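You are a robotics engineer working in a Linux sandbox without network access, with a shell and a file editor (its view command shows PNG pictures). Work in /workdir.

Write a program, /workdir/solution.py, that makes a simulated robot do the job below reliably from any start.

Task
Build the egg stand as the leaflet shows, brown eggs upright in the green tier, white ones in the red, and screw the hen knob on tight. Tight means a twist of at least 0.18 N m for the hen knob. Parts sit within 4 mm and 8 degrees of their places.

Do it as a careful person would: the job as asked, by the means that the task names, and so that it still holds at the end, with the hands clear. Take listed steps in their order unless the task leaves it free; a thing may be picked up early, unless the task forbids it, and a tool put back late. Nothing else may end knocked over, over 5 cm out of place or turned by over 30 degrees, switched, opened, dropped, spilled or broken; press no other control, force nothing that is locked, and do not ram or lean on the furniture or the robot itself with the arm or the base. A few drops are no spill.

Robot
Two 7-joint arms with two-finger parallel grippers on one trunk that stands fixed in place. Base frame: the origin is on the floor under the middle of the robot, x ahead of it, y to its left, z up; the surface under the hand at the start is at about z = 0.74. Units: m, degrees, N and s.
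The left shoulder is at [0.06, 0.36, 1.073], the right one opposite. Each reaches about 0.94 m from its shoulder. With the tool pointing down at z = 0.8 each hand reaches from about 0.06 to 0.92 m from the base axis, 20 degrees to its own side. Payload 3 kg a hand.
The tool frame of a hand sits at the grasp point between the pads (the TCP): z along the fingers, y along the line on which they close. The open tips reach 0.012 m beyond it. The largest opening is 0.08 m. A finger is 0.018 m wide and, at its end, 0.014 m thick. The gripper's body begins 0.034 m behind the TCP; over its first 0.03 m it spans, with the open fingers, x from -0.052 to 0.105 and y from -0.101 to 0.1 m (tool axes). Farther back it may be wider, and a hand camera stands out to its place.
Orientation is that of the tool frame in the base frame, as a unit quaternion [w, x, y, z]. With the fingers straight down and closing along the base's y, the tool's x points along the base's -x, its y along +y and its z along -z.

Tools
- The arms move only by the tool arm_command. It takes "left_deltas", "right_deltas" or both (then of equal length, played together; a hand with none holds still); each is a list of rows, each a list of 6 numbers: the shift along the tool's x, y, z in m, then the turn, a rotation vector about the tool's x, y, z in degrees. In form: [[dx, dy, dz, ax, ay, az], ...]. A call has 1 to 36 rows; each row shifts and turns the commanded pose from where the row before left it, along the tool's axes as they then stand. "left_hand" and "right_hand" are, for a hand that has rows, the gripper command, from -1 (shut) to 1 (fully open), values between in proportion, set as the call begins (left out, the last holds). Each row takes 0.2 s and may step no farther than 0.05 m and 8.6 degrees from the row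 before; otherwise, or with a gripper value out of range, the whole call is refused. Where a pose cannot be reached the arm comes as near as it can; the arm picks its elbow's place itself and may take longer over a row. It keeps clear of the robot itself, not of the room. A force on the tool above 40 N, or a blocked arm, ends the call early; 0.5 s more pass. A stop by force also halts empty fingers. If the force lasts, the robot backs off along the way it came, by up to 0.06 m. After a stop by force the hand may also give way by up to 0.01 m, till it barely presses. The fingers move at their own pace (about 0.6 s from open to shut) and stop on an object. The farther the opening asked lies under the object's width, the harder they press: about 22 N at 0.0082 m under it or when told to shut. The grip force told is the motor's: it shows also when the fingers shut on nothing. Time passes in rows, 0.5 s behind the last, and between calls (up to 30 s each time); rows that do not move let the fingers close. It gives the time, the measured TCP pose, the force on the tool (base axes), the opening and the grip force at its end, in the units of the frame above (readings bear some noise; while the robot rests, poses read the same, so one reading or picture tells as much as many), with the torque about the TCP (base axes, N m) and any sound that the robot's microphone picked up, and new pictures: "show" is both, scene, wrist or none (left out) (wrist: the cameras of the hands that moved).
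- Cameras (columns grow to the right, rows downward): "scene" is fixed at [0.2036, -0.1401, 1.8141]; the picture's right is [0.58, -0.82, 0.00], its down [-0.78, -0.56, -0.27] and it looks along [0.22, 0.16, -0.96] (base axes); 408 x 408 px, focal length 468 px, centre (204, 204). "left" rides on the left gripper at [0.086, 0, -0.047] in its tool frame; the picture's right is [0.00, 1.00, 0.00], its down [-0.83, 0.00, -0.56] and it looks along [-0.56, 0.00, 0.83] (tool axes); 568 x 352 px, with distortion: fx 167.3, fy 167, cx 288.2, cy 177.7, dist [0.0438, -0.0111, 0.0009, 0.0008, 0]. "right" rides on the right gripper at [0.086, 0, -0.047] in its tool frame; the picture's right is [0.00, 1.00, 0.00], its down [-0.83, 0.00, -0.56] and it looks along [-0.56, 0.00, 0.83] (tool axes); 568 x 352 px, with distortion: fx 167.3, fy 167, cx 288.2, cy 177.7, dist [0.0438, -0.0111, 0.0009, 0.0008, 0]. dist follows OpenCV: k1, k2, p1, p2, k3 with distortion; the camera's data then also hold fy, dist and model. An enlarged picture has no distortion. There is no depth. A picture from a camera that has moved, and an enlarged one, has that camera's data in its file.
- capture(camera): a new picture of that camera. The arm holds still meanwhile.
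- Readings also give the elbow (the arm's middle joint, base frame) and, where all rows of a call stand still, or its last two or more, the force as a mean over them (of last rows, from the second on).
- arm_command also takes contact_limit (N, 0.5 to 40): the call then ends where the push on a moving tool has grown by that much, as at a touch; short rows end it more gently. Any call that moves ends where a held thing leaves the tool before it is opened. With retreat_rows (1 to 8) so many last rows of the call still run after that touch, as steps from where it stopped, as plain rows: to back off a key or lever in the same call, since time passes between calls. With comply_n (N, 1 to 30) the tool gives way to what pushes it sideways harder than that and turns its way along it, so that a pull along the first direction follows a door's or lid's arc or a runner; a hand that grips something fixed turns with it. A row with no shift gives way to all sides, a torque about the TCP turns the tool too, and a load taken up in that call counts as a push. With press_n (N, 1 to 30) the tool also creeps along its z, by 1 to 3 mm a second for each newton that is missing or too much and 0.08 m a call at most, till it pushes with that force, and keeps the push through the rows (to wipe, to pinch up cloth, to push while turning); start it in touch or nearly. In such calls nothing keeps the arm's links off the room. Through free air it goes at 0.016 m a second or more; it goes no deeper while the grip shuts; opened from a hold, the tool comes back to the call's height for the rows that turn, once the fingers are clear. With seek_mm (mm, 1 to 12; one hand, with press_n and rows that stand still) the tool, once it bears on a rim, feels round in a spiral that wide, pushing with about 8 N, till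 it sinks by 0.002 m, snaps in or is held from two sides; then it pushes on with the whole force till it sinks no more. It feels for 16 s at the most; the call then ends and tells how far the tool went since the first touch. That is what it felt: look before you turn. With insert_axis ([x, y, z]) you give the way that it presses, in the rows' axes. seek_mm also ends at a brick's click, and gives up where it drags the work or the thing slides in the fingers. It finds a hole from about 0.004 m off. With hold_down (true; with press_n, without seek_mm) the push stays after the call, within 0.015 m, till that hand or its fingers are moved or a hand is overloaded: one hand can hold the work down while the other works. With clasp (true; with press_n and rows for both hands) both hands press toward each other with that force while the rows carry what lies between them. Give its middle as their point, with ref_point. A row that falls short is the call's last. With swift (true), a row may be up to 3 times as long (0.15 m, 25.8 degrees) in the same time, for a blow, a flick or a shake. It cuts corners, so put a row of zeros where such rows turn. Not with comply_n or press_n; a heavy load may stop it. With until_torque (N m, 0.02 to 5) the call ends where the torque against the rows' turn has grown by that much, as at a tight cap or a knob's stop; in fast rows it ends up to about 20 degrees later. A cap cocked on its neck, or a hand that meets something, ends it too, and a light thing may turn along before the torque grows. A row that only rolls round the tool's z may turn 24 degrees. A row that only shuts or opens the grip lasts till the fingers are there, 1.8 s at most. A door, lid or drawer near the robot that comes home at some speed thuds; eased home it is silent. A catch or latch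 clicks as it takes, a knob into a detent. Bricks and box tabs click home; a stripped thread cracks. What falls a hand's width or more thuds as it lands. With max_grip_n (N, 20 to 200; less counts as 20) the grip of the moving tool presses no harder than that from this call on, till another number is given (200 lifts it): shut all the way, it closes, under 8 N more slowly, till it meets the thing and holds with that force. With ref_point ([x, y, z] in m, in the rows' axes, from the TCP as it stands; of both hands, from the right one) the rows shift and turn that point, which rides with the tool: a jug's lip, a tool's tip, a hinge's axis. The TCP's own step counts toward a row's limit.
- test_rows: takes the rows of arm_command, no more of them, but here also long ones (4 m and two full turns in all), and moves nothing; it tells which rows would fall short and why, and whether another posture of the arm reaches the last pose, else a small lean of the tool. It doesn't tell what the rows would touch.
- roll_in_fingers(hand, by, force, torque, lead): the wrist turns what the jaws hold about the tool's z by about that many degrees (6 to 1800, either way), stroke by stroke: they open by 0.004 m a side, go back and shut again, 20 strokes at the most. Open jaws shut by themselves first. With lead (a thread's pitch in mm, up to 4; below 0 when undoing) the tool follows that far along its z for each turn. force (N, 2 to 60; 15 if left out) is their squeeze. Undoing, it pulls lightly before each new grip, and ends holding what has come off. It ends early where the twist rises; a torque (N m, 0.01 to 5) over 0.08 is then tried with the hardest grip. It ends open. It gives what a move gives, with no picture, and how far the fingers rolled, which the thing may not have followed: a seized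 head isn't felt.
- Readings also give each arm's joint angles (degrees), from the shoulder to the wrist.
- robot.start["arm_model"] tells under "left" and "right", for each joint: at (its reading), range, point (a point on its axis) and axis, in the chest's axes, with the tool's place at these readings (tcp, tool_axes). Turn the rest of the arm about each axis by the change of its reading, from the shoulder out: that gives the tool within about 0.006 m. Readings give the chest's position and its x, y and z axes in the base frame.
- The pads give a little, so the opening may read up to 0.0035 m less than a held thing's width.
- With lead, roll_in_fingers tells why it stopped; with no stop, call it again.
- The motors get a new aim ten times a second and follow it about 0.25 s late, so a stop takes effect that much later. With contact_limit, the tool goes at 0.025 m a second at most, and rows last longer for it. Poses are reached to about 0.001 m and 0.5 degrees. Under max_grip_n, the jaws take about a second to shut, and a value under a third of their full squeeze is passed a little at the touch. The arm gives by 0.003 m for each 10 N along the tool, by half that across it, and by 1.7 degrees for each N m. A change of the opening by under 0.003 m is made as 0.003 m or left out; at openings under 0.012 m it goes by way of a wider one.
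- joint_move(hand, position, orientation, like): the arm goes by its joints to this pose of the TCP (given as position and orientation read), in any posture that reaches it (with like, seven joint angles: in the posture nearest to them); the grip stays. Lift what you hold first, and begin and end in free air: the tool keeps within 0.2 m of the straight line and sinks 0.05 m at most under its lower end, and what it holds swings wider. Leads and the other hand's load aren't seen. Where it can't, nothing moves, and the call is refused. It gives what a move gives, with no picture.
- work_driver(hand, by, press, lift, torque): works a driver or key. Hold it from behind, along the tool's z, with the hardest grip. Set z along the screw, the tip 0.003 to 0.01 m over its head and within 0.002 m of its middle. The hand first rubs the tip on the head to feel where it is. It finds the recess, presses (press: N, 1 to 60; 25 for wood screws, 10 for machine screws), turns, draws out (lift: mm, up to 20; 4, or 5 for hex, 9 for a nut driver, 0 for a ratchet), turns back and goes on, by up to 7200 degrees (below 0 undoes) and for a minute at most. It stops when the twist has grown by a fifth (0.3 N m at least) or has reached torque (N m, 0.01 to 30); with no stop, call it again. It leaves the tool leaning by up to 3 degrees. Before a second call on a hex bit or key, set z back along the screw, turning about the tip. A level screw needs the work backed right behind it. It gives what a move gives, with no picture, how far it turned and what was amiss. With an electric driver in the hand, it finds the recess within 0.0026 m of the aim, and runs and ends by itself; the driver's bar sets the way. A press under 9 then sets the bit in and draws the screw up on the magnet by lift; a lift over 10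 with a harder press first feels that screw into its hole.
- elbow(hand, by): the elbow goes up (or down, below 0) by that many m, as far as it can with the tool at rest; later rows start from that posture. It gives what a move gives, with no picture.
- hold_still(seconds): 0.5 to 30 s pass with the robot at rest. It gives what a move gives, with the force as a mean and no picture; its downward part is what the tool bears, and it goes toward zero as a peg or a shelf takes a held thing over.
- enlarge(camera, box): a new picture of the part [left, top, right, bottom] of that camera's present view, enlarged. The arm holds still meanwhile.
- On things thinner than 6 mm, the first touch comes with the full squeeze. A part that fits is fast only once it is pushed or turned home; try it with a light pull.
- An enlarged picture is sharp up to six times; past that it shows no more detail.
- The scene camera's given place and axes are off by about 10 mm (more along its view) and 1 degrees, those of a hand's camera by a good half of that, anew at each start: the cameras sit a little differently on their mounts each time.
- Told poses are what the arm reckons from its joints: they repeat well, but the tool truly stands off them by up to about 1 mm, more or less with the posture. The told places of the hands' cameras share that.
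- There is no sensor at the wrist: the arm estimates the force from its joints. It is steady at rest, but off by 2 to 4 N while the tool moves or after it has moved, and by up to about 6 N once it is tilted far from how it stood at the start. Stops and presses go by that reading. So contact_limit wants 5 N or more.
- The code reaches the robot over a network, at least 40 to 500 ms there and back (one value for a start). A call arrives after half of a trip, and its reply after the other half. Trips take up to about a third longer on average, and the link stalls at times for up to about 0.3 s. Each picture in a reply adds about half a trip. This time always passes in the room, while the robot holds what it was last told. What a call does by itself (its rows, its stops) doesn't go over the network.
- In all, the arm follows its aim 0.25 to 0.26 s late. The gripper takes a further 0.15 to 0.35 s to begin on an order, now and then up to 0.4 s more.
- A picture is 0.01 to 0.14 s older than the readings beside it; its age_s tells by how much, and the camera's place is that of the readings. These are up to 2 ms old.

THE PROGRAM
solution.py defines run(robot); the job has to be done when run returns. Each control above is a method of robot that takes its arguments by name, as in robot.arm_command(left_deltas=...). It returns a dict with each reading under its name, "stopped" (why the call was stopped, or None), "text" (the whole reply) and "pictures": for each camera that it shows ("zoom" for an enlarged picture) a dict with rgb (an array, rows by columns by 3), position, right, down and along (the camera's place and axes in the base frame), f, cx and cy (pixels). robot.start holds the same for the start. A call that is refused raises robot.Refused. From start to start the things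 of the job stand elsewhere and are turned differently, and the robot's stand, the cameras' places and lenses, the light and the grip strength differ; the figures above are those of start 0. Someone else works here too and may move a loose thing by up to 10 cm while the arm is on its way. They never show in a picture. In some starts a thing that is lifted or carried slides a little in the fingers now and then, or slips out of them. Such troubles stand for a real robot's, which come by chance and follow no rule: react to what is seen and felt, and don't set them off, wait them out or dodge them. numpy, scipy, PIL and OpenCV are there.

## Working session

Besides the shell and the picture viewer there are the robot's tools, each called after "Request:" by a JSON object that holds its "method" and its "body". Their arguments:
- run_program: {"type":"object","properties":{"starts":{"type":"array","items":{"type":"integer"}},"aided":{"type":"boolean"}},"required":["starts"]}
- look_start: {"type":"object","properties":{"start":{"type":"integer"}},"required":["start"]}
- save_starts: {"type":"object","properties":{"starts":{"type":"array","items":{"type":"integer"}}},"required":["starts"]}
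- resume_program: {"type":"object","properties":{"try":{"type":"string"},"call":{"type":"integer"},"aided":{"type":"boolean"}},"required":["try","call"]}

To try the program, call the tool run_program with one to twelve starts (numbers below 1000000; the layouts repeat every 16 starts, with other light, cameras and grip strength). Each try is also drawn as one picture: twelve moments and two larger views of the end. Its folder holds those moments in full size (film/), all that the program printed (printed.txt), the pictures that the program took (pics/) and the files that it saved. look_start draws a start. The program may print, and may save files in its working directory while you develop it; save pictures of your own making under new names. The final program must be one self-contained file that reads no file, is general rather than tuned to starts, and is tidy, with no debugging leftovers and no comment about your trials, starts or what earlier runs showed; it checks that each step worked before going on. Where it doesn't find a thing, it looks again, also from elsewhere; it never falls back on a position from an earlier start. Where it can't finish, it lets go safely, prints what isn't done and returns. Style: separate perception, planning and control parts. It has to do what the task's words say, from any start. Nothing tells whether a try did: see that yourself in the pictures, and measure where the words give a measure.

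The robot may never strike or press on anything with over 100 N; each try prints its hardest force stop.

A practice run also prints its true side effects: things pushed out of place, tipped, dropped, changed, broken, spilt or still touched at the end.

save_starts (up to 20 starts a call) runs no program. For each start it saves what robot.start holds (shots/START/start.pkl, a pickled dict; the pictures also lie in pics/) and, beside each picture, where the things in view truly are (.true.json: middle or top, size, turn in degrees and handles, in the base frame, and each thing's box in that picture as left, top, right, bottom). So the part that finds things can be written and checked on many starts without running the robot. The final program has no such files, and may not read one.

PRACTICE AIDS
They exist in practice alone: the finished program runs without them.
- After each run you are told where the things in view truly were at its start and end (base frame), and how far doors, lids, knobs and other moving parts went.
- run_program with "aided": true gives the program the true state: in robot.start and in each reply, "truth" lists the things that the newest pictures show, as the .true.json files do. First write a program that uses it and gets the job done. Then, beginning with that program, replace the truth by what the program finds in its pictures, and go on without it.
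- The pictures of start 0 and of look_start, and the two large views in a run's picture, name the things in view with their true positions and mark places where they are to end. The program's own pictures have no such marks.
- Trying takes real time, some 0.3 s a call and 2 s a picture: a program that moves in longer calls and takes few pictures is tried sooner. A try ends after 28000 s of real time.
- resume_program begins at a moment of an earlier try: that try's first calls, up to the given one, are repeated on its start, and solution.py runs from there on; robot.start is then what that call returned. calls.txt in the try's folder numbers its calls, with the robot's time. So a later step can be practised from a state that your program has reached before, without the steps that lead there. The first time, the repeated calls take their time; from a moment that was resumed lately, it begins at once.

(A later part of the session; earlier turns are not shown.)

Request:
{"method": "run_program", "body": {"starts": [17,18,19,20,21,22,23,24], "aided": true}}

```text
start 17: the program ran to its end; ended at 120 s after 76 calls; force stops 0; side effects: none; picture: runs/013_start17/film.png
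truly, at the start (base frame, m): egg stand foot middle [0.668, 0.115, 0.827], turned -43.0 degrees; short collar middle [0.43, 0.204, 0.758], turned -30.0 degrees; large egg tier middle [0.669, 0.444, 0.761], turned 87.0 degrees; breakfast egg middle [0.526, -0.012, 0.777], turned -128.0 degrees; breakfast egg middle [0.443, 0.13, 0.777], turned -53.0 degrees; breakfast egg middle [0.605, -0.115, 0.781], turned -90.0 degrees; breakfast egg middle [0.675, -0.078, 0.781], turned -90.0 degrees; long collar middle [0.651, 0.24, 0.769], turned -68.0 degrees; small egg tier middle [0.485, 0.4, 0.761], turned -90.0 degrees; breakfast egg middle [0.425, 0.034, 0.777], turned 159.0 degrees; breakfast egg middle [0.458, -0.214, 0.777], turned -47.0 degrees; breakfast egg middle [0.605, -0.04, 0.781], turned -90.0 degrees; breakfast egg middle [0.771, -0.099, 0.768], turned 40.0 degrees; short collar middle [0.417, 0.298, 0.758], turned 117.0 degrees; hen knob middle [0.497, 0.065, 0.762], turned 87.0 degrees; egg stand parts board middle [0.57, 0.16, 0.751], turned -90.0 degrees
truly, at the end (base frame, m): egg stand foot middle [0.668, 0.115, 0.827], turned -43.0 degrees; short collar middle [0.43, 0.204, 0.758], turned -30.0 degrees; large egg tier middle [0.669, 0.444, 0.761], turned 87.0 degrees; breakfast egg middle [0.526, -0.012, 0.777], turned -128.0 degrees; breakfast egg middle [0.443, 0.13, 0.777], turned -53.0 degrees; breakfast egg middle [0.605, -0.115, 0.781], turned -90.0 degrees; breakfast egg middle [0.675, -0.078, 0.781], turned -90.0 degrees; long collar middle [0.651, 0.24, 0.769], turned -68.0 degrees; small egg tier middle [0.485, 0.4, 0.761], turned -90.0 degrees; breakfast egg middle [0.425, 0.034, 0.777], turned 159.0 degrees; breakfast egg middle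 [0.458, -0.214, 0.777], turned -47.0 degrees; breakfast egg middle [0.605, -0.04, 0.781], turned -90.0 degrees; breakfast egg middle [0.771, -0.099, 0.768], turned 40.0 degrees; short collar middle [0.417, 0.298, 0.758], turned 117.0 degrees; hen knob middle [0.497, 0.065, 0.762], turned 87.0 degrees
] [ 48.   6.   7. 125. -11.  43.  52.] [0.] 32.8
right [-17. -45.   0. 151.   0.  74. -17.] [-16. -45.  -1. 151.  -0.  74. -16.] [0.09459355] 35.8
left [ 20.  22.   0. 104.  -0.  54. -52.] [ 20.  22.   0. 104.   0.  54. -52.] [0.] 38.8
left [ 22.  20.   0. 107.  -0.  53.   0.] [ 22.  20.   0. 106.  -0.  53.   0.] [0.] 41.2
left [ 24.  22.   0. 104.  -0.  54.  52.] [ 24.  22.  -1. 104.   0.  54.  52.] [0.] 43.6
left [ 17. -22.   0. 160.   0.  42. -51.] [ 17. -22.  -0. 160.   0.  42. -52.] [0.4487546] 47.2
left [ 29. -22.   0. 160.   0.  42.  51.] [ 28. -22.   1. 160.   0.  42.  51.] [0.44875543] 50.8
left [-12.  12.   0. 120.  -0.  48. -49.] [-11.  12.  -1. 120.   0.  48. -49.] [0.] 54.4
left [ -4.  12.   0. 120.  -0.  48.  49.] [ -2.  12.  -2. 120.   1.  48.  49.] [0.] 57.9
left [  7.  10.   0. 122.  -0.  48. -49.] [  6.  10.   1. 122.  -1.  48. -49.] [0.] 61.4
left [ 16.  10.   0. 122.  -0.  48.  49.] [ 18.  10.  -2. 122.   0.  48.  49.] [0.] 64.9
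left [-11. -18.   0. 156.  -0.  42. -51.] [-11. -18.  -0. 156.   0.  42. -51.] [0.26948168] 68.4
left [  0. -18.   0. 156.  -0.  42.  51.] [ -1. -18.   1. 156.   1.  42.  50.] [0.26948252] 72.0
left [  3. -30.   0. 167.   0.  43. -52.] [  3. -30.  -0. 167.  -1.  43. -52.] [0.70882507] 75.5
left [ 17. -30.   0. 167.   0.  43.  52.] [ 16. -30.   1. 167.   1.  43.  52.] [0.7088259] 79.2
left [-22. -43.   0. 150.   0.  73. -22.] [-22. -43.   0. 150.   0.  73. -22.] [0.04609059] 81.9
right [39. 45.  0. 67.  0. 69. 51.] [39. 45.  1. 67. -1. 69. 52.] [0.] 85.6
right [38. 43.  0. 70.  0. 67.  0.] [38. 42.  1. 71. -0. 67.  0.] [0.] 88.0
right [ 37.  45.   0.  67.  -0.  69. -51.] [ 36.  45.   2.  66.  -1.  69. -51.] [0.] 90.4
right [ 48.  11.   0. 121.   0.  48.  49.] [ 48.  11.  -0. 121.   0.  47.  49.] [0.] 93.9
right [ 40.  11.   0. 121.   0.  48. -49.] [ 38.  12.   2. 121.  -0.  48. -49.] [0.] 97.4
right [23. 36.  0. 82.  0. 62. 48.] [24. 36. -0. 82.  0. 63. 48.] [0.] 100.8
right [ 18.  34.   0.  85.   0.  61. -34.] [ 17.  34.   1.  85.  -0.  61. -34.] [0.] 103.9
right [ 28.  21.   0. 104.   0.  55.  49.] [ 28.  20.  -0. 105.  -0.  55.  49.] [0.] 107.1
right [ 21.  21.   0. 104.   0.  55. -49.] [ 20.  20.   1. 104.  -0.  55. -48.] [0.] 110.5
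right [ 52.  -1.   0. 135.   0.  46.  50.] [ 42.  -1.  10. 135.   0.  46.  49.] [0.] 114.0
right [ 43.  -1.   0. 135.   0.  46. -50.] [ 37.  -1.   5. 135.   0.  46. -50.] [0.] 117.5
right [-17. -45.   0. 151.   0.  74. -17.] [-16. -45.  -1. 151.  -0.  74. -16.] [0.09459355] 120.2

start 18: the program ran to its end; ended at 116 s after 76 calls; force stops 0; side effects: none; picture: runs/013_start18/film.png
truly, at the start (base frame, m): egg stand foot middle [0.56, 0.19, 0.827], turned -90.0 degrees; short collar middle [0.352, 0.181, 0.755], turned 12.0 degrees; large egg tier middle [0.59, 0.45, 0.761], turned -45.0 degrees; breakfast egg middle [0.461, 0.082, 0.777], turned 12.0 degrees; breakfast egg middle [0.485, -0.102, 0.781], turned -90.0 degrees; breakfast egg middle [0.37, 0.104, 0.777], turned 66.0 degrees; breakfast egg middle [0.718, -0.076, 0.768], turned -19.0 degrees; long collar middle [0.649, 0.285, 0.769], turned 78.0 degrees; small egg tier middle [0.435, 0.45, 0.761], turned -90.0 degrees; breakfast egg middle [0.393, -0.154, 0.777], turned 47.0 degrees; breakfast egg middle [0.485, -0.027, 0.781], turned -90.0 degrees; breakfast egg middle [0.644, 0.085, 0.777], turned -38.0 degrees; breakfast egg middle [0.625, -0.102, 0.781], turned -90.0 degrees; short collar middle [0.433, 0.322, 0.758], turned -4.0 degrees; hen knob middle [0.558, 0.01, 0.778], turned -124.0 degrees; egg stand parts board middle [0.52, 0.21, 0.751], turned -90.0 degrees
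truly, at the end (base frame, m): egg stand foot middle [0.56, 0.19, 0.827], turned -90.0 degrees; short collar middle [0.352, 0.181, 0.755], turned 12.0 degrees; large egg tier middle [0.59, 0.45, 0.761], turned -45.0 degrees; breakfast egg middle [0.461, 0.082, 0.777], turned 12.0 degrees; breakfast egg middle [0.485, -0.102, 0.781], turned -90.0 degrees; breakfast egg middle [0.37, 0.104, 0.777], turned 66.0 degrees; breakfast egg middle [0.718, -0.076, 0.768], turned -19.0 degrees; long collar middle [0.649, 0.285, 0.769], turned 78.0 degrees; small egg tier middle [0.435, 0.45, 0.761], turned -90.0 degrees; breakfast egg middle [0.393, -0.154, 0.777], turned 47.0 degrees; breakfast egg middle [0.485, -0.027, 0.781], turned -90.0 degrees; breakfast egg middle [0.644, 0.085, 0.777], turned -38.0 degrees; breakfast egg middle [0.625, -0.102, 0.781], turned -90.0 degrees; short collar middle [0.433, 0.322, 0.758], turned -4.0 degrees; hen knob middle [0.558, 0.01, 0.778], turned -124.0 degrees
 -10.  43.  52.] [ 48.   6.   7. 124. -11.  43.  52.] [0.] 30.8
right [-17. -45.   0. 151.  -0.  74. -17.] [-16. -45.  -0. 151.  -0.  74. -16.] [0.09618044] 33.8
left [ 17.   2.   0. 132.  -0.  46. -52.] [ 12.   2.   5. 132.  -0.  46. -52.] [0.] 36.1
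left [ 19.   0.   0. 134.  -0.  45.   0.] [ 13.   0.   5. 134.  -0.  45.  -0.] [0.] 38.5
left [ 21.   2.   0. 132.  -0.  46.  52.] [ 15.   2.   6. 132.  -0.  46.  52.] [0.] 40.8
left [ 31. -26.   0. 164.  -0.  42. -45.] [ 32. -26.  -1. 164.  -1.  42. -44.] [0.61789373] 44.2
left [ 32. -26.   0. 164.  -0.  42.  45.] [ 31. -26.   1. 164.   1.  42.  45.] [0.61760815] 47.5
left [-14.   1.   0. 136.  -0.  44. -50.] [-10.   1.  -4. 136.   0.  44. -50.] [0.] 50.8
left [ -5.   1.   0. 136.  -0.  44.  50.] [ -5.   0.  -0. 136.  -0.  44.  50.] [0.] 54.3
left [  3.   8.   0. 124.  -0.  48. -49.] [  2.   8.   1. 124.  -0.  48. -49.] [0.] 57.7
left [ 11.   8.   0. 124.  -0.  48.  49.] [ 13.   8.  -2. 124.   0.  48.  49.] [0.] 61.2
left [-20. -26.   0. 163.  -0.  43. -52.] [-20. -26.  -0. 163.  -0.  43. -52.] [0.5495426] 64.6
left [ -7. -26.   0. 163.  -0.  43.  52.] [ -8. -26.   1. 163.   0.  43.  51.] [0.54922864] 68.2
left [ -1. -27.   0. 165.  -0.  43. -52.] [ -0. -27.  -0. 165.  -0.  43. -52.] [0.62756287] 71.7
left [ 13. -27.   0. 165.  -0.  43.  52.] [ 12. -27.   1. 165.   1.  43.  51.] [0.62724966] 75.3
left [-22. -43.   0. 150.  -0.  73. -22.] [-22. -43.  -0. 150.  -0.  73. -22.] [0.04702429] 78.0
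right [49. 38.  0. 78.  0. 64. 51.] [48. 38.  2. 78. -1. 64. 52.] [0.] 81.3
right [48. 36.  0. 81.  0. 63. -0.] [47. 36.  1. 81. -1. 63.  0.] [0.] 83.6
right [ 46.  38.   0.  78.   0.  64. -51.] [ 45.  38.   2.  78.  -1.  64. -51.] [0.] 86.0
right [ 41.  12.   0. 118.   0.  50.  49.] [ 43.  12.  -3. 118.   1.  50.  49.] [0.] 89.5
right [ 33.  12.   0. 118.   0.  50. -49.] [ 29.  12.   3. 118.  -1.  51. -48.] [0.] 92.9
right [27. 28.  0. 95.  0. 57. 48.] [26. 28.  0. 94. -0. 58. 48.] [0.] 96.3
right [ 20.  28.   0.  95.   0.  57. -48.] [ 18.  28.   2.  94.  -1.  58. -48.] [0.] 99.7
right [41. 31.  0. 89.  0. 60. 48.] [40. 31.  0. 89. -0. 60. 49.] [0.] 103.1
right [ 34.  31.   0.  89.   0.  60. -48.] [ 34.  31.   0.  89.  -0.  61. -48.] [0.] 106.5
right [ 61.   2.   0. 131.  -0.  47.  49.] [ 57.   2.   4. 131.  -0.  47.  50.] [0.] 109.9
right [ 52.   2.   0. 131.  -0.  47. -49.] [ 49.   2.   3. 131.  -0.  47. -49.] [0.] 113.3
right [-17. -45.   0. 151.  -0.  74. -17.] [-16. -45.  -1. 151.  -0.  74. -16.] [0.09618044] 116.2

start 19: the program ran to its end; ended at 127 s after 76 calls; force stops 0; side effects: none; picture: runs/013_start19/film.png
truly, at the start (base frame, m): egg stand foot middle [0.651, 0.182, 0.827], turned -5.0 degrees; short collar middle [0.448, 0.171, 0.755], turned 121.0 degrees; large egg tier middle [0.689, 0.504, 0.761], turned -45.0 degrees; breakfast egg middle [0.511, 0.066, 0.781], turned -90.0 degrees; breakfast egg middle [0.475, -0.093, 0.777], turned 164.0 degrees; breakfast egg middle [0.65, -0.01, 0.781], turned -90.0 degrees; breakfast egg middle [0.721, 0.027, 0.781], turned -90.0 degrees; long collar middle [0.803, 0.322, 0.754], turned 87.0 degrees; small egg tier middle [0.534, 0.506, 0.761], turned -90.0 degrees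; breakfast egg middle [0.51, -0.009, 0.781], turned -90.0 degrees; breakfast egg middle [0.633, 0.312, 0.777], turned 19.0 degrees; breakfast egg middle [0.765, 0.172, 0.777], turned 99.0 degrees; breakfast egg middle [0.8, -0.043, 0.768], turned 176.0 degrees; short collar middle [0.559, 0.282, 0.758], turned -4.0 degrees; hen knob middle [0.523, 0.156, 0.762], turned -165.0 degrees; egg stand parts board middle [0.617, 0.265, 0.751], turned -90.0 degrees
truly, at the end (base frame, m): egg stand foot middle [0.651, 0.182, 0.827], turned -5.0 degrees; short collar middle [0.448, 0.171, 0.755], turned 121.0 degrees; large egg tier middle [0.689, 0.504, 0.761], turned -45.0 degrees; breakfast egg middle [0.511, 0.066, 0.781], turned -90.0 degrees; breakfast egg middle [0.475, -0.093, 0.777], turned 164.0 degrees; breakfast egg middle [0.65, -0.01, 0.781], turned -90.0 degrees; breakfast egg middle [0.721, 0.027, 0.781], turned -90.0 degrees; long collar middle [0.803, 0.322, 0.754], turned 87.0 degrees; small egg tier middle [0.534, 0.506, 0.761], turned -90.0 degrees; breakfast egg middle [0.51, -0.009, 0.781], turned -90.0 degrees; breakfast egg middle [0.633, 0.312, 0.777], turned 19.0 degrees; breakfast egg middle [0.765, 0.172, 0.777], turned 99.0 degrees; breakfast egg middle [0.8, -0.043, 0.768], turned 176.0 degrees; short collar middle [0.559, 0.282, 0.758], turned -4.0 degrees; hen knob middle [0.523, 0.156, 0.762], turned -165.0 degrees
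ht [ 55.   6.   0. 125. -10.  43.  52.] [ 48.   6.   6. 125. -12.  43.  53.] [0.] 34.9
right [-17. -45.   0. 151.  -0.  74. -17.] [-16. -45.  -1. 151.  -0.  74. -16.] [0.0938393] 38.0
left [ 15.  16.   0. 114.  -0.  51. -52.] [ 14.  16.   1. 113.  -0.  51. -52.] [0.] 41.0
left [ 17.  14.   0. 116.  -0.  50.   0.] [ 16.  14.   0. 116.  -0.  50.   0.] [0.] 43.6
left [ 18.  16.   0. 114.  -0.  51.  52.] [ 19.  16.  -1. 114.   0.  51.  52.] [0.] 46.2
left [ 20. -16.   0. 155.  -0.  41. -51.] [ 20. -16.   0. 156.   0.  40. -51.] [0.25040609] 50.0
left [ 32. -16.   0. 155.  -0.  41.  51.] [ 30. -16.   1. 155.   0.  41.  51.] [0.25040607] 53.7
left [-17.  17.   0. 113.  -0.  50. -49.] [-17.  17.   0. 113.   0.  50. -49.] [0.] 57.4
left [ -9.  17.   0. 113.  -0.  50.  49.] [ -8.  17.  -2. 113.   0.  50.  48.] [0.] 61.0
left [ -5.  27.   0.  99.  -0.  54. -52.] [ -5.  27.   1.  99.  -0.  54. -52.] [0.] 64.7
left [10. 27.  0. 99. -0. 54. 52.] [12. 27. -2. 99.  1. 54. 52.] [0.] 68.5
left [-22.  -6.   0. 143.  -0.  42. -50.] [-21.  -6.  -1. 143.   0.  42. -50.] [0.] 72.3
left [-12.  -6.   0. 143.  -0.  42.  50.] [-13.  -6.   1. 144.  -0.  42.  50.] [0.] 76.0
left [  4.  -4.   0. 142.  -0.  42. -50.] [  0.  -4.   4. 142.   0.  42. -50.] [0.] 79.6
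left [ 14.  -4.   0. 142.  -0.  42.  50.] [ 12.  -4.   2. 142.   0.  42.  50.] [0.] 83.3
left [ 19.  -4.   0. 142.  -0.  43. -50.] [ 18.  -4.   1. 142.  -0.  43. -50.] [0.] 87.0
left [ 29.  -4.   0. 142.  -0.  43.  50.] [ 28.  -4.   1. 142.   0.  43.  50.] [0.] 90.7
left [ 12.  30.   0.  90.  -0.  60. -48.] [ 10.  30.   2.  90.  -1.  60. -48.] [0.] 94.3
left [18. 30.  0. 90. -0. 60. 48.] [20. 30. -2. 90.  1. 60. 48.] [0.] 97.9
left [-22. -43.   0. 150.  -0.  73. -22.] [-22. -43.  -0. 150.   0.  73. -22.] [0.04550976] 101.3
right [44. 55.  0. 48. -0. 77. 51.] [43. 55.  2. 48. -2. 77. 52.] [0.58217699] 105.3
right [43. 51.  0. 55. -0. 74.  0.] [41. 51.  2. 55. -2. 73.  1.] [0.26095345] 107.9
right [ 41.  55.   0.  48.  -0.  77. -51.] [ 40.  55.   2.  48.  -2.  77. -51.] [0.58085389] 110.6
right [30. 37.  0. 80. -0. 63. 52.] [30. 37. -0. 80.  0. 63. 52.] [0.] 114.4
right [ 18.  33.   0.  86.  -0.  60. -37.] [ 17.  33.   1.  86.  -1.  60. -36.] [0.] 117.8
right [ 38.  -8.   0. 143.  -0.  45.  50.] [ 34.  -8.   4. 143.   1.  45.  49.] [0.] 121.1
right [ 28.  -8.   0. 143.  -0.  45. -50.] [ 29.  -8.  -1. 143.  -0.  45. -50.] [0.] 124.8
right [-17. -45.   0. 151.  -0.  74. -17.] [-16. -45.  -1. 151.  -0.  74. -16.] [0.0938393] 127.3

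start 20: the program ran to its end; ended at 110 s after 67 calls; force stops 0; side effects: none; picture: runs/013_start20/film.png
truly, at the start (base frame, m): egg stand foot middle [0.482, 0.145, 0.827], turned 138.0 degrees; short collar middle [0.301, 0.298, 0.754], turned -74.0 degrees; large egg tier middle [0.54, 0.4, 0.761], turned -45.0 degrees; breakfast egg middle [0.365, -0.04, 0.781], turned -90.0 degrees; breakfast egg middle [0.435, -0.153, 0.781], turned -90.0 degrees; breakfast egg middle [0.343, 0.047, 0.777], turned 10.0 degrees; breakfast egg middle [0.692, -0.059, 0.76], turned -103.0 degrees; long collar middle [0.664, -0.004, 0.754], turned -84.0 degrees; small egg tier middle [0.385, 0.4, 0.761], turned -90.0 degrees; breakfast egg middle [0.365, -0.115, 0.781], turned -90.0 degrees; breakfast egg middle [0.435, -0.078, 0.781], turned -90.0 degrees; breakfast egg middle [0.616, 0.059, 0.777], turned 4.0 degrees; breakfast egg middle [0.65, -0.159, 0.768], turned 91.0 degrees; short collar middle [0.329, 0.22, 0.758], turned 85.0 degrees; hen knob middle [0.442, -0.023, 0.762], turned -110.0 degrees; teal t-shirt middle [0.659, -0.389, 0.775], its own corners (two of the hem, then the upper outer ends) [[0.683, -0.449, 0.741], [0.636, -0.399, 0.741], [0.669, -0.283, 0.741], [0.698, -0.365, 0.741]], the middle of its top edge [0.68, -0.373, 0.817], 17% lying open
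truly, at the end (base frame, m): egg stand foot middle [0.482, 0.145, 0.827], turned 138.0 degrees; short collar middle [0.301, 0.298, 0.754], turned -74.0 degrees; large egg tier middle [0.54, 0.4, 0.761], turned -45.0 degrees; breakfast egg middle [0.365, -0.04, 0.781], turned -90.0 degrees; breakfast egg middle [0.435, -0.153, 0.781], turned -90.0 degrees; breakfast egg middle [0.343, 0.047, 0.777], turned 10.0 degrees; breakfast egg middle [0.692, -0.059, 0.76], turned -103.0 degrees; long collar middle [0.664, -0.004, 0.754], turned -84.0 degrees; small egg tier middle [0.385, 0.4, 0.761], turned -90.0 degrees; breakfast egg middle [0.365, -0.115, 0.781], turned -90.0 degrees; breakfast egg middle [0.435, -0.078, 0.781], turned -90.0 degrees; breakfast egg middle [0.616, 0.059, 0.777], turned 4.0 degrees; breakfast egg middle [0.65, -0.159, 0.768], turned 91.0 degrees; short collar middle [0.329, 0.22, 0.758], turned 85.0 degrees; hen knob middle [0.442, -0.023, 0.762], turned -110.0 degrees
3.   0. 133.   0.  50. -57.] [ 20.  -3.  -7. 133.  -0.  49. -57.] [0.] 24.4
right [26. 34.  0. 74. 11. 94. 24.] [26. 34. -1. 74. 11. 94. 24.] [0.] 27.5
right [ 42.  16.   0. 109.   0.  56.  87.] [ 43.  16.  -1. 109.   0.  56.  87.] [0.] 30.2
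right [ 55.   6.   0. 125. -10.  43.  52.] [ 48.   6.   8. 125. -12.  43.  53.] [0.] 32.4
right [-17. -45.   0. 151.   0.  74. -17.] [-16. -45.  -1. 151.  -0.  74. -16.] [0.09494976] 35.6
left [ 25.  -7.   0. 143.  -0.  44. -52.] [ 23.  -7.   1. 143.   0.  44. -52.] [0.] 38.3
left [ 27.  -8.   0. 144.  -0.  44.  -0.] [ 25.  -8.   2. 144.   0.  44.  -0.] [0.] 40.8
left [ 29.  -7.   0. 143.  -0.  44.  52.] [ 29.  -7.   0. 143.  -0.  44.  53.] [0.] 43.3
no view short collar
no view short collar
left [-10.  -8.   0. 146.  -0.  42. -50.] [ -8.  -8.  -2. 146.   0.  42. -50.] [0.] 47.3
left [  0.  -8.   0. 146.  -0.  42.  50.] [ -3.  -8.   4. 146.   1.  42.  50.] [0.] 51.0
left [ -8. -31.   0. 167.  -0.  44. -45.] [ -7. -31.  -1. 167.  -0.  44. -45.] [0.70238193] 54.5
left [ -7. -31.   0. 167.  -0.  44.  45.] [ -8. -30.   2. 166.   1.  44.  45.] [0.70247532] 58.0
no view short collar
no view short collar
left [-22. -43.   0. 150.   0.  73. -22.] [-22. -44.  -0. 150.   0.  73. -22.] [0.04609925] 61.0
right [ 52.  22.   0. 104.   0.  54.  52.] [ 50.  22.   2. 104.  -1.  54.  52.] [0.] 64.8
right [ 50.  21.   0. 106.   0.  53.   0.] [ 48.  21.   3. 106.  -1.  53.   1.] [0.] 68.0
right [ 49.  22.   0. 104.   0.  54. -52.] [ 47.  22.   2. 104.  -1.  54. -51.] [0.] 70.6
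right [34. 27.  0. 99.  0. 54. 48.] [34. 27.  0. 99. -0. 54. 49.] [0.] 74.2
right [ 27.  26.   0.  99.   0.  54. -48.] [ 26.  27.   1.  99.  -1.  55. -48.] [0.] 77.8
right [ 46.  -4.   0. 141.   0.  43.  50.] [ 43.  -4.   4. 141.   0.  43.  50.] [0.] 81.4
right [ 37.  -4.   0. 141.   0.  43. -50.] [ 40.  -4.  -3. 141.  -0.  43. -50.] [0.] 85.1
right [29. 26.  0. 99.  0. 55. 48.] [ 30.  26.  -1. 100.   1.  55.  48.] [0.] 88.7
right [ 22.  26.   0.  99.   0.  55. -48.] [ 21.  26.   1.  99.  -0.  55. -48.] [0.] 92.3
right [ 23.  13.   0. 118.   0.  49.  49.] [ 24.  13.  -1. 118.   1.  49.  48.] [0.] 95.9
right [ 15.  13.   0. 118.   0.  49. -49.] [ 14.  13.   1. 118.  -0.  49. -49.] [0.] 99.5
right [ 60.  -8.   0. 143.   0.  45.  50.] [ 56.  -8.   4. 143.   0.  45.  50.] [0.] 103.2
right [ 50.  -8.   0. 143.   0.  45. -50.] [ 50.  -8.  -0. 143.  -0.  45. -50.] [0.] 106.9
right [-17. -45.   0. 151.   0.  74. -17.] [-16. -45.  -1. 151.  -0.  74. -16.] [0.09494976] 109.9

start 21: the program ran to its end; ended at 134 s after 76 calls; force stops 0; side effects: none; picture: runs/013_start21/film.png
truly, at the start (base frame, m): egg stand foot middle [0.591, 0.032, 0.827], turned -30.0 degrees; short collar middle [0.449, 0.003, 0.758], turned -162.0 degrees; large egg tier middle [0.64, 0.35, 0.761], turned -45.0 degrees; breakfast egg middle [0.465, -0.09, 0.781], turned -90.0 degrees; breakfast egg middle [0.535, -0.202, 0.781], turned -90.0 degrees; breakfast egg middle [0.431, -0.254, 0.777], turned -8.0 degrees; breakfast egg middle [0.809, -0.199, 0.759], turned 90.0 degrees; long collar middle [0.697, 0.161, 0.769], turned -20.0 degrees; small egg tier middle [0.485, 0.35, 0.761], turned -90.0 degrees; breakfast egg middle [0.465, -0.165, 0.781], turned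 -90.0 degrees; breakfast egg middle [0.535, -0.127, 0.781], turned -90.0 degrees; breakfast egg middle [0.719, 0.055, 0.777], turned -31.0 degrees; breakfast egg middle [0.675, -0.202, 0.781], turned -90.0 degrees; short collar middle [0.421, 0.129, 0.758], turned 167.0 degrees; hen knob middle [0.469, 0.1, 0.762], turned 78.0 degrees; egg stand parts board middle [0.57, 0.11, 0.751], turned -90.0 degrees
truly, at the end (base frame, m): egg stand foot middle [0.591, 0.032, 0.827], turned -30.0 degrees; short collar middle [0.449, 0.003, 0.758], turned -162.0 degrees; large egg tier middle [0.64, 0.35, 0.761], turned -45.0 degrees; breakfast egg middle [0.465, -0.09, 0.781], turned -90.0 degrees; breakfast egg middle [0.535, -0.202, 0.781], turned -90.0 degrees; breakfast egg middle [0.431, -0.254, 0.777], turned -8.0 degrees; breakfast egg middle [0.809, -0.199, 0.759], turned 90.0 degrees; long collar middle [0.697, 0.161, 0.769], turned -20.0 degrees; small egg tier middle [0.485, 0.35, 0.761], turned -90.0 degrees; breakfast egg middle [0.465, -0.165, 0.781], turned -90.0 degrees; breakfast egg middle [0.535, -0.127, 0.781], turned -90.0 degrees; breakfast egg middle [0.719, 0.055, 0.777], turned -31.0 degrees; breakfast egg middle [0.675, -0.202, 0.781], turned -90.0 degrees; short collar middle [0.421, 0.129, 0.758], turned 167.0 degrees; hen knob middle [0.469, 0.1, 0.762], turned 78.0 degrees
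4. -11.  44.  53.] [0.] 36.4
right [-17. -45.   0. 151.  -0.  74. -17.] [-16. -45.  -1. 151.  -0.  74. -17.] [0.09496455] 40.0
left [ 30.  17.   0. 112.  -0.  51. -52.] [ 28.  17.   2. 112.  -1.  51. -51.] [0.] 43.4
left [ 32.  15.   0. 114.  -0.  51.  -0.] [ 31.  15.   1. 114.  -0.  51.   0.] [0.] 46.2
left [ 33.  17.   0. 112.  -0.  51.  52.] [ 34.  17.  -0. 112.  -0.  52.  52.] [0.] 49.0
left [ -3.   7.   0. 127.  -0.  46. -49.] [ -0.   7.  -3. 127.   0.  46. -49.] [0.] 53.0
left [  5.   7.   0. 127.  -0.  46.  49.] [ 10.   7.  -4. 127.   1.  46.  49.] [0.] 56.8
left [ 14.  20.   0. 107.  -0.  53. -49.] [ 12.  20.   2. 107.  -1.  53. -48.] [0.] 60.8
left [ 21.  20.   0. 107.  -0.  53.  49.] [ 22.  20.  -1. 107.   0.  53.  48.] [0.] 64.6
left [ -5. -18.   0. 156.  -0.  42. -51.] [ -4. -18.  -1. 156.  -1.  42. -51.] [0.28091872] 68.6
left [  7. -18.   0. 156.  -0.  42.  51.] [  5. -18.   2. 156.   1.  42.  50.] [0.2817766] 72.7
left [ 27. -17.   0. 156.  -0.  41. -51.] [ 28. -17.  -1. 156.  -1.  41. -50.] [0.26315324] 76.7
left [ 39. -17.   0. 156.  -0.  41.  51.] [ 35. -17.   3. 156.   1.  41.  50.] [0.26401506] 80.8
left [-22. -43.   0. 150.  -0.  73. -22.] [-22. -43.  -0. 150.   0.  73. -22.] [0.04577023] 83.9
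right [ 38.  22.   0. 103.   0.  54.  52.] [ 36.  22.   2. 103.  -1.  54.  52.] [0.] 87.1
right [ 36.  21.   0. 105.   0.  54.   0.] [ 35.  21.   2. 105.  -1.  54.   0.] [0.] 90.0
right [ 35.  22.   0. 103.   0.  54. -52.] [ 33.  22.   2. 103.  -1.  54. -51.] [0.] 92.9
right [ 48.   0.   0. 137.   0.  43.  50.] [ 46.   0.   1. 137.  -0.  43.  50.] [0.] 96.9
right [ 38.   0.   0. 137.   0.  43. -50.] [ 40.   0.  -2. 137.  -0.  43. -50.] [0.] 100.8
right [ 52.  12.   0. 120.   0.  48.  49.] [ 51.  12.   2. 119.  -0.  48.  49.] [0.] 104.7
right [ 44.  12.   0. 120.   0.  48. -49.] [ 41.  12.   4. 119.  -1.  48. -48.] [0.] 108.6
right [19. 30.  0. 93.  0. 57. 52.] [20. 30. -1. 93.  1. 57. 52.] [0.] 112.5
right [  7.  27.   0.  98.   0.  55. -37.] [  6.  27.   1.  98.  -1.  55. -36.] [0.] 116.2
right [35. 40.  0. 73.  0. 66. 48.] [36. 40. -1. 73.  1. 67. 48.] [0.] 119.9
right [ 29.  40.   0.  73.   0.  66. -48.] [ 27.  40.   3.  73.  -2.  67. -47.] [0.] 123.8
right [ 23. -28.   0. 162.  -0.  46.  52.] [ 21. -28.   2. 162.   1.  46.  51.] [0.50459504] 127.9
right [  9. -28.   0. 162.  -0.  46. -52.] [ 10. -28.  -1. 162.  -0.  46. -51.] [0.50490278] 131.9
right [-17. -45.   0. 151.  -0.  74. -17.] [-16. -45.  -1. 151.  -0.  74. -16.] [0.09496455] 134.2

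start 22: the program ran to its end; ended at 121 s after 75 calls; force stops 0; side effects: none; picture: runs/013_start22/film.png
truly, at the start (base frame, m): egg stand foot middle [0.705, 0.191, 0.827], turned 155.0 degrees; short collar middle [0.468, 0.346, 0.758], turned 77.0 degrees; large egg tier middle [0.708, 0.451, 0.761], turned -97.0 degrees; breakfast egg middle [0.53, 0.136, 0.777], turned -178.0 degrees; breakfast egg middle [0.569, -0.057, 0.781], turned -92.0 degrees; breakfast egg middle [0.64, -0.022, 0.781], turned -92.0 degrees; breakfast egg middle [0.711, 0.013, 0.781], turned -92.0 degrees; long collar middle [0.798, 0.317, 0.754], turned 94.0 degrees; small egg tier middle [0.524, 0.587, 0.761], turned -72.0 degrees; breakfast egg middle [0.492, -0.085, 0.777], turned 32.0 degrees; breakfast egg middle [0.571, 0.018, 0.781], turned -92.0 degrees; breakfast egg middle [0.642, 0.053, 0.781], turned -92.0 degrees; breakfast egg middle [0.791, -0.028, 0.768], turned 30.0 degrees; short collar middle [0.56, 0.314, 0.758], turned -120.0 degrees; hen knob middle [0.52, 0.235, 0.762], turned 137.0 degrees; teal t-shirt middle [0.809, -0.289, 0.775], its own corners (two of the hem, then the upper outer ends) [[0.833, -0.349, 0.741], [0.786, -0.298, 0.741], [0.82, -0.183, 0.741], [0.848, -0.264, 0.741]], the middle of its top edge [0.83, -0.273, 0.817], 17% lying open
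truly, at the end (base frame, m): egg stand foot middle [0.705, 0.191, 0.827], turned 155.0 degrees; short collar middle [0.468, 0.346, 0.758], turned 77.0 degrees; large egg tier middle [0.708, 0.451, 0.761], turned -97.0 degrees; breakfast egg middle [0.53, 0.136, 0.777], turned -178.0 degrees; breakfast egg middle [0.569, -0.057, 0.781], turned -92.0 degrees; breakfast egg middle [0.64, -0.022, 0.781], turned -92.0 degrees; breakfast egg middle [0.711, 0.013, 0.781], turned -92.0 degrees; long collar middle [0.798, 0.317, 0.754], turned 94.0 degrees; small egg tier middle [0.524, 0.587, 0.761], turned -72.0 degrees; breakfast egg middle [0.492, -0.085, 0.777], turned 32.0 degrees; breakfast egg middle [0.571, 0.018, 0.781], turned -92.0 degrees; breakfast egg middle [0.642, 0.053, 0.781], turned -92.0 degrees; breakfast egg middle [0.791, -0.028, 0.768], turned 30.0 degrees; short collar middle [0.56, 0.314, 0.758], turned -120.0 degrees; hen knob middle [0.52, 0.235, 0.762], turned 137.0 degrees
  0. 125. -10.  43.  52.] [ 47.   6.   8. 124. -11.  43.  52.] [0.] 31.5
right [-17. -45.   0. 151.   0.  74. -17.] [-16. -45.  -1. 151.  -0.  74. -16.] [0.0945943] 34.6
left [ 13.  24.   0. 101.  -0.  55. -52.] [ 12.  24.   2. 101.  -1.  55. -51.] [0.] 38.5
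left [ 15.  22.   0. 104.  -0.  54.  -0.] [ 15.  22.  -0. 104.   0.  54.  -0.] [0.] 41.0
left [ 16.  24.   0. 101.  -0.  55.  52.] [ 18.  24.  -2. 102.   1.  55.  51.] [0.] 43.5
left [ -4. -21.   0. 159.   0.  42. -51.] [ -4. -21.  -1. 159.   0.  42. -51.] [0.40305531] 47.9
left [  8. -21.   0. 159.   0.  42.  51.] [  7. -21.   1. 159.   0.  41.  51.] [0.40326753] 51.5
left [-12.  18.   0. 111.  -0.  51. -49.] [-12.  18.   0. 111.   0.  51. -49.] [0.] 55.0
left [ -4.  18.   0. 111.  -0.  51.  49.] [ -3.  18.  -2. 111.   1.  51.  48.] [0.] 58.5
left [ -4.  26.   0. 100.  -0.  54. -52.] [ -4.  26.   0. 100.  -0.  54. -52.] [0.] 62.1
left [ 11.  26.   0. 100.  -0.  54.  52.] [ 11.  26.  -0. 100.   0.  54.  52.] [0.] 65.8
left [-31.  -3.   0. 140.  -0.  43. -50.] [-19.  -3. -12. 140.  -1.  43. -49.] [0.] 69.4
left [-21.  -3.   0. 140.  -0.  43.  50.] [-17.  -3.  -5. 140.  -0.  43.  50.] [0.] 73.0
left [  0.  -5.   0. 142.   0.  42. -50.] [ -2.  -5.   2. 142.   0.  42. -50.] [0.] 76.5
left [ 10.  -5.   0. 142.   0.  42.  50.] [  8.  -5.   3. 143.   0.  42.  50.] [0.] 80.1
left [ 10.  -9.   0. 147.   0.  42. -50.] [ 13.  -9.  -4. 147.  -1.  42. -50.] [0.] 83.7
left [ 20.  -9.   0. 147.   0.  42.  50.] [ 19.  -9.   2. 147.   0.  42.  50.] [0.] 87.2
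left [-22. -43.   0. 150.   0.  73. -22.] [-22. -43.   0. 150.   0.  73. -22.] [0.04549955] 90.0
right [44. 56.  0. 46. -0. 77. 38.] [42. 56.  2. 46. -2. 78. 39.] [0.68040023] 94.0
right [41. 50.  0. 57. -0. 73. -0.] [39. 50.  2. 57. -2. 73.  1.] [0.15027764] 96.1
right [ 37.  56.   0.  46.  -0.  77. -38.] [ 36.  56.   3.  46.  -3.  78. -37.] [0.68097508] 98.2
right [27. 47.  0. 63. -0. 70. 48.] [28. 47. -0. 63.  0. 70. 48.] [0.] 101.5
right [ 19.  33.   0.  87.   0.  60. -37.] [ 18.  33.   1.  87.  -1.  61. -36.] [0.] 104.7
right [33. 34.  0. 83.  0. 63. 48.] [33. 34. -0. 84.  0. 63. 48.] [0.] 107.9
right [ 27.  34.   0.  83.   0.  63. -48.] [ 27.  34.  -0.  83.  -0.  63. -48.] [0.] 111.3
right [ 37.  -5.   0. 140.   0.  45.  50.] [ 37.  -5.   0. 140.  -0.  45.  50.] [0.] 114.8
right [ 28.  -5.   0. 140.   0.  45. -50.] [ 28.  -5.   0. 140.  -0.  46. -50.] [0.] 118.4
right [-17. -45.   0. 151.   0.  74. -17.] [-16. -45.  -1. 151.  -0.  74. -16.] [0.0945943] 120.7

start 23: the program ran to its end; ended at 111 s after 75 calls; force stops 0; side effects: none; picture: runs/013_start23/film.png
truly, at the start (base frame, m): egg stand foot middle [0.631, 0.185, 0.827], turned -19.0 degrees; short collar middle [0.412, 0.239, 0.758], turned 89.0 degrees; large egg tier middle [0.64, 0.45, 0.761], turned -45.0 degrees; breakfast egg middle [0.509, 0.083, 0.777], turned 89.0 degrees; breakfast egg middle [0.535, -0.103, 0.781], turned -90.0 degrees; breakfast egg middle [0.605, -0.065, 0.781], turned -90.0 degrees; breakfast egg middle [0.675, -0.028, 0.781], turned -90.0 degrees; long collar middle [0.762, 0.113, 0.763], turned -89.0 degrees; small egg tier middle [0.485, 0.45, 0.761], turned -90.0 degrees; breakfast egg middle [0.424, -0.154, 0.777], turned -60.0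 degrees; breakfast egg middle [0.535, -0.028, 0.781], turned -90.0 degrees; breakfast egg middle [0.675, 0.045, 0.777], turned 38.0 degrees; breakfast egg middle [0.773, -0.043, 0.768], turned -30.0 degrees; short collar middle [0.587, 0.296, 0.758], turned -92.0 degrees; hen knob middle [0.48, 0.15, 0.762], turned 26.0 degrees; egg stand parts board middle [0.57, 0.21, 0.751], turned -90.0 degrees
truly, at the end (base frame, m): egg stand foot middle [0.631, 0.185, 0.827], turned -19.0 degrees; short collar middle [0.412, 0.239, 0.758], turned 89.0 degrees; large egg tier middle [0.64, 0.45, 0.761], turned -45.0 degrees; breakfast egg middle [0.509, 0.083, 0.777], turned 89.0 degrees; breakfast egg middle [0.535, -0.103, 0.781], turned -90.0 degrees; breakfast egg middle [0.605, -0.065, 0.781], turned -90.0 degrees; breakfast egg middle [0.675, -0.028, 0.781], turned -90.0 degrees; long collar middle [0.762, 0.113, 0.763], turned -89.0 degrees; small egg tier middle [0.485, 0.45, 0.761], turned -90.0 degrees; breakfast egg middle [0.424, -0.154, 0.777], turned -60.0 degrees; breakfast egg middle [0.535, -0.028, 0.781], turned -90.0 degrees; breakfast egg middle [0.675, 0.045, 0.777], turned 38.0 degrees; breakfast egg middle [0.773, -0.043, 0.768], turned -30.0 degrees; short collar middle [0.587, 0.296, 0.758], turned -92.0 degrees; hen knob middle [0.48, 0.15, 0.762], turned 26.0 degrees
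 49.   6.   6. 125. -11.  43.  52.] [0.] 31.1
right [-17. -45.   0. 151.  -0.  74. -17.] [-16. -45.  -0. 151.  -1.  74. -16.] [0.09262097] 33.9
left [ 15.  12.   0. 118.   0.  49. -52.] [ 14.  12.   1. 118.  -0.  49. -51.] [0.] 36.7
left [ 17.  11.   0. 120.   0.  49.   0.] [ 19.  11.  -2. 120.   0.  49.  -0.] [0.] 39.0
left [ 19.  12.   0. 118.   0.  49.  52.] [ 20.  12.  -2. 118.   0.  50.  52.] [0.] 41.2
left [ 12. -28.   0. 165.   0.  43. -52.] [ 12. -28.  -0. 165.  -1.  43. -51.] [0.64350009] 44.7
left [ 26. -28.   0. 165.   0.  43.  52.] [ 25. -28.   1. 165.   1.  43.  52.] [0.64339379] 48.2
left [-13.   8.   0. 126.   0.  46. -49.] [-13.   8.   0. 126.  -0.  46. -49.] [0.] 51.6
left [ -5.   8.   0. 126.   0.  46.  49.] [ -2.   8.  -3. 126.   0.  46.  49.] [0.] 55.0
left [-18. -16.   0. 154.   0.  42. -51.] [-16. -16.  -2. 154.  -0.  42. -50.] [0.21720277] 58.4
left [ -6. -16.   0. 154.   0.  42.  51.] [ -8. -16.   2. 154.   1.  42.  50.] [0.21709281] 61.8
left [  2.  -0.   0. 137.   0.  43. -50.] [  4.   0.  -2. 137.   0.  43. -50.] [0.] 65.2
left [ 12.  -0.   0. 137.   0.  43.  50.] [  9.  -0.   3. 137.   0.  43.  50.] [0.] 68.6
left [ 21. -10.   0. 148.   0.  42. -50.] [ 18. -10.   3. 148.   1.  42. -51.] [0.] 72.1
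left [ 32. -10.   0. 148.   0.  42.  50.] [ 28. -10.   4. 148.   1.  42.  50.] [0.] 75.5
left [-22. -43.   0. 150.   0.  73. -22.] [-22. -43.  -0. 150.   0.  73. -22.] [0.04515496] 78.2
right [45. 50.  0. 57. -0. 73. 51.] [44. 50.  2. 57. -2. 73. 52.] [0.13930375] 82.0
right [44. 47.  0. 62. -0. 71.  0.] [42. 47.  2. 62. -2. 70.  1.] [0.] 84.2
right [ 42.  50.   0.  57.  -0.  73. -51.] [ 41.  50.   2.  57.  -2.  73. -51.] [0.13977637] 86.5
right [35. 58.  0. 44. -0. 78. 19.] [35. 58. -0. 44.  1. 78. 19.] [0.82140245] 89.2
right [ 33.  58.   0.  44.  -0.  78. -19.] [ 31.  58.   4.  44.  -4.  78. -18.] [0.82176187] 91.2
right [27. 41.  0. 73. -0. 66. 48.] [27. 41. -0. 73.  0. 66. 48.] [0.] 93.9
right [ 23.  38.   0.  79.  -0.  63. -19.] [ 21.  38.   2.  79.  -1.  64. -19.] [0.] 96.5
right [32. 24.  0. 99. -0. 57. 48.] [32. 24. -1. 99.  0. 57. 48.] [0.] 99.3
right [ 25.  24.   0.  99.  -0.  57. -48.] [ 24.  24.   1.  98.  -0.  57. -48.] [0.] 102.6
right [ 36. -21.   0. 156.  -0.  45.  51.] [ 34. -21.   2. 156.   1.  45.  51.] [0.28864261] 106.0
right [ 23. -21.   0. 156.  -0.  45. -51.] [ 24. -21.  -0. 156.  -0.  45. -51.] [0.28853733] 109.4
right [-17. -45.   0. 151.  -0.  74. -17.] [-16. -45.  -1. 151.  -0.  74. -16.] [0.09262097] 111.5

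start 24: the program ran to its end; ended at 120 s after 72 calls; force stops 0; side effects: none; picture: runs/013_start24/film.png
truly, at the start (base frame, m): egg stand foot middle [0.56, 0.29, 0.827], turned -90.0 degrees; short collar middle [0.354, 0.277, 0.756], turned 142.0 degrees; large egg tier middle [0.59, 0.55, 0.761], turned -45.0 degrees; breakfast egg middle [0.642, 0.151, 0.777], turned 138.0 degrees; breakfast egg middle [0.414, -0.039, 0.777], turned -5.0 degrees; breakfast egg middle [0.555, 0.035, 0.781], turned -90.0 degrees; breakfast egg middle [0.674, 0.35, 0.777], turned -173.0 degrees; long collar middle [0.58, 0.41, 0.769], turned -90.0 degrees; small egg tier middle [0.435, 0.55, 0.761], turned -90.0 degrees; breakfast egg middle [0.374, 0.204, 0.777], turned -86.0 degrees; breakfast egg middle [0.485, 0.073, 0.781], turned -90.0 degrees; breakfast egg middle [0.468, 0.182, 0.777], turned 99.0 degrees; breakfast egg middle [0.625, -0.002, 0.781], turned -90.0 degrees; short collar middle [0.419, 0.38, 0.758], turned -128.0 degrees; hen knob middle [0.456, 0.263, 0.762], turned -112.0 degrees; teal t-shirt middle [0.709, -0.239, 0.775], its own corners (two of the hem, then the upper outer ends) [[0.733, -0.299, 0.741], [0.686, -0.248, 0.741], [0.72, -0.133, 0.741], [0.748, -0.214, 0.741]], the middle of its top edge [0.73, -0.223, 0.817], 17% lying open
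truly, at the end (base frame, m): egg stand foot middle [0.56, 0.29, 0.827], turned -90.0 degrees; short collar middle [0.354, 0.277, 0.756], turned 142.0 degrees; large egg tier middle [0.59, 0.55, 0.761], turned -45.0 degrees; breakfast egg middle [0.642, 0.151, 0.777], turned 138.0 degrees; breakfast egg middle [0.414, -0.039, 0.777], turned -5.0 degrees; breakfast egg middle [0.555, 0.035, 0.781], turned -90.0 degrees; breakfast egg middle [0.674, 0.35, 0.777], turned -173.0 degrees; long collar middle [0.58, 0.41, 0.769], turned -90.0 degrees; small egg tier middle [0.435, 0.55, 0.761], turned -90.0 degrees; breakfast egg middle [0.374, 0.204, 0.777], turned -86.0 degrees; breakfast egg middle [0.485, 0.073, 0.781], turned -90.0 degrees; breakfast egg middle [0.468, 0.182, 0.777], turned 99.0 degrees; breakfast egg middle [0.625, -0.002, 0.781], turned -90.0 degrees; short collar middle [0.419, 0.38, 0.758], turned -128.0 degrees; hen knob middle [0.456, 0.263, 0.762], turned -112.0 degrees
56.  87.] [ 44.  16.  -2. 109.   0.  56.  87.] [0.] 30.9
right [ 55.   6.   0. 125. -10.  43.  52.] [ 48.   6.   7. 125. -12.  43.  53.] [0.] 33.0
right [-17. -45.   0. 151.   0.  74. -17.] [-16. -46.  -1. 152.  -0.  74. -16.] [0.09472833] 36.1
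left [  6.  -2.   0. 137.  -0.  45. -52.] [  3.  -2.   3. 137.   0.  45. -52.] [0.] 38.8
left [  8.  -3.   0. 139.  -0.  44.   0.] [  3.  -3.   5. 139.   0.  44.   0.] [0.] 41.3
left [ 10.  -2.   0. 137.  -0.  45.  52.] [  3.  -2.   7. 137.   0.  45.  52.] [0.] 43.8
no view short collar
no view short collar
left [-24.   4.   0. 131.  -0.  45. -49.] [-15.   4.  -9. 130.   1.  45. -50.] [0.] 47.8
left [-15.   4.   0. 131.  -0.  45.  49.] [ -7.   4.  -9. 131.   1.  45.  49.] [0.] 51.5
left [-10.  -3.   0. 138.  -0.  44. -50.] [ -5.  -2.  -5. 138.  -0.  45. -50.] [0.] 55.1
left [ -1.  -3.   0. 138.  -0.  44.  50.] [ -3.  -3.   2. 138.   0.  44.  50.] [0.] 58.8
left [-33. -19.   0. 157.  -0.  42. -51.] [-32. -19.  -1. 157.  -0.  42. -51.] [0.31315563] 62.5
left [-21. -19.   0. 157.  -0.  42.  51.] [-21. -19.   0. 157.   0.  42.  51.] [0.31358358] 66.3
left [-10. -31.   0. 167.  -0.  43. -52.] [-10. -31.  -0. 167.  -0.  43. -52.] [0.72605208] 70.1
left [  4. -31.   0. 167.  -0.  43.  52.] [  3. -31.   1. 167.   0.  43.  52.] [0.72646686] 73.9
left [  8. -21.   0. 159.  -0.  42. -51.] [  8. -21.  -1. 159.  -1.  42. -51.] [0.39707331] 77.7
left [ 20. -21.   0. 159.  -0.  42.  51.] [ 19. -21.   1. 159.   0.  42.  51.] [0.39749748] 81.4
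left [ -3.  11.   0. 119.  -0.  50. -49.] [ -3.  11.  -0. 119.   0.  50. -49.] [0.] 85.1
left [  5.  11.   0. 119.  -0.  50.  49.] [  6.  11.  -1. 119.  -0.  50.  49.] [0.] 88.7
left [ 16.  11.   0. 118.  -0.  50. -49.] [ 14.  12.   2. 118.  -1.  50. -48.] [0.] 92.4
left [ 24.  11.   0. 118.  -0.  50.  49.] [ 26.  11.  -2. 118.   0.  50.  49.] [0.] 96.0
left [ 19. -35.   0. 167.  -0.  48. -52.] [ 19. -36.  -0. 167.  -0.  48. -52.] [0.7290935] 99.8
left [ 34. -35.   0. 167.  -0.  48.  52.] [ 34. -35.  -0. 167.  -0.  48.  53.] [0.72949432] 103.6
left [-22. -43.   0. 150.  -0.  73. -22.] [-22. -43.   0. 150.  -0.  73. -22.] [0.04510077] 106.5
right [57. 50.  0. 57. -0. 73. 54.] [56. 50.  2. 57. -1. 73. 54.] [0.15187299] 110.5
right [52. 42.  0. 71. -0. 67. -0.] [51. 42.  2. 71. -1. 67.  1.] [0.] 113.3
right [ 48.  50.   0.  57.  -0.  73. -54.] [ 47.  50.   2.  57.  -1.  73. -54.] [0.15236753] 116.0
right [-17. -45.   0. 151.   0.  74. -17.] [-16. -45.  -1. 151.  -0.  74. -16.] [0.09472833] 119.9
```

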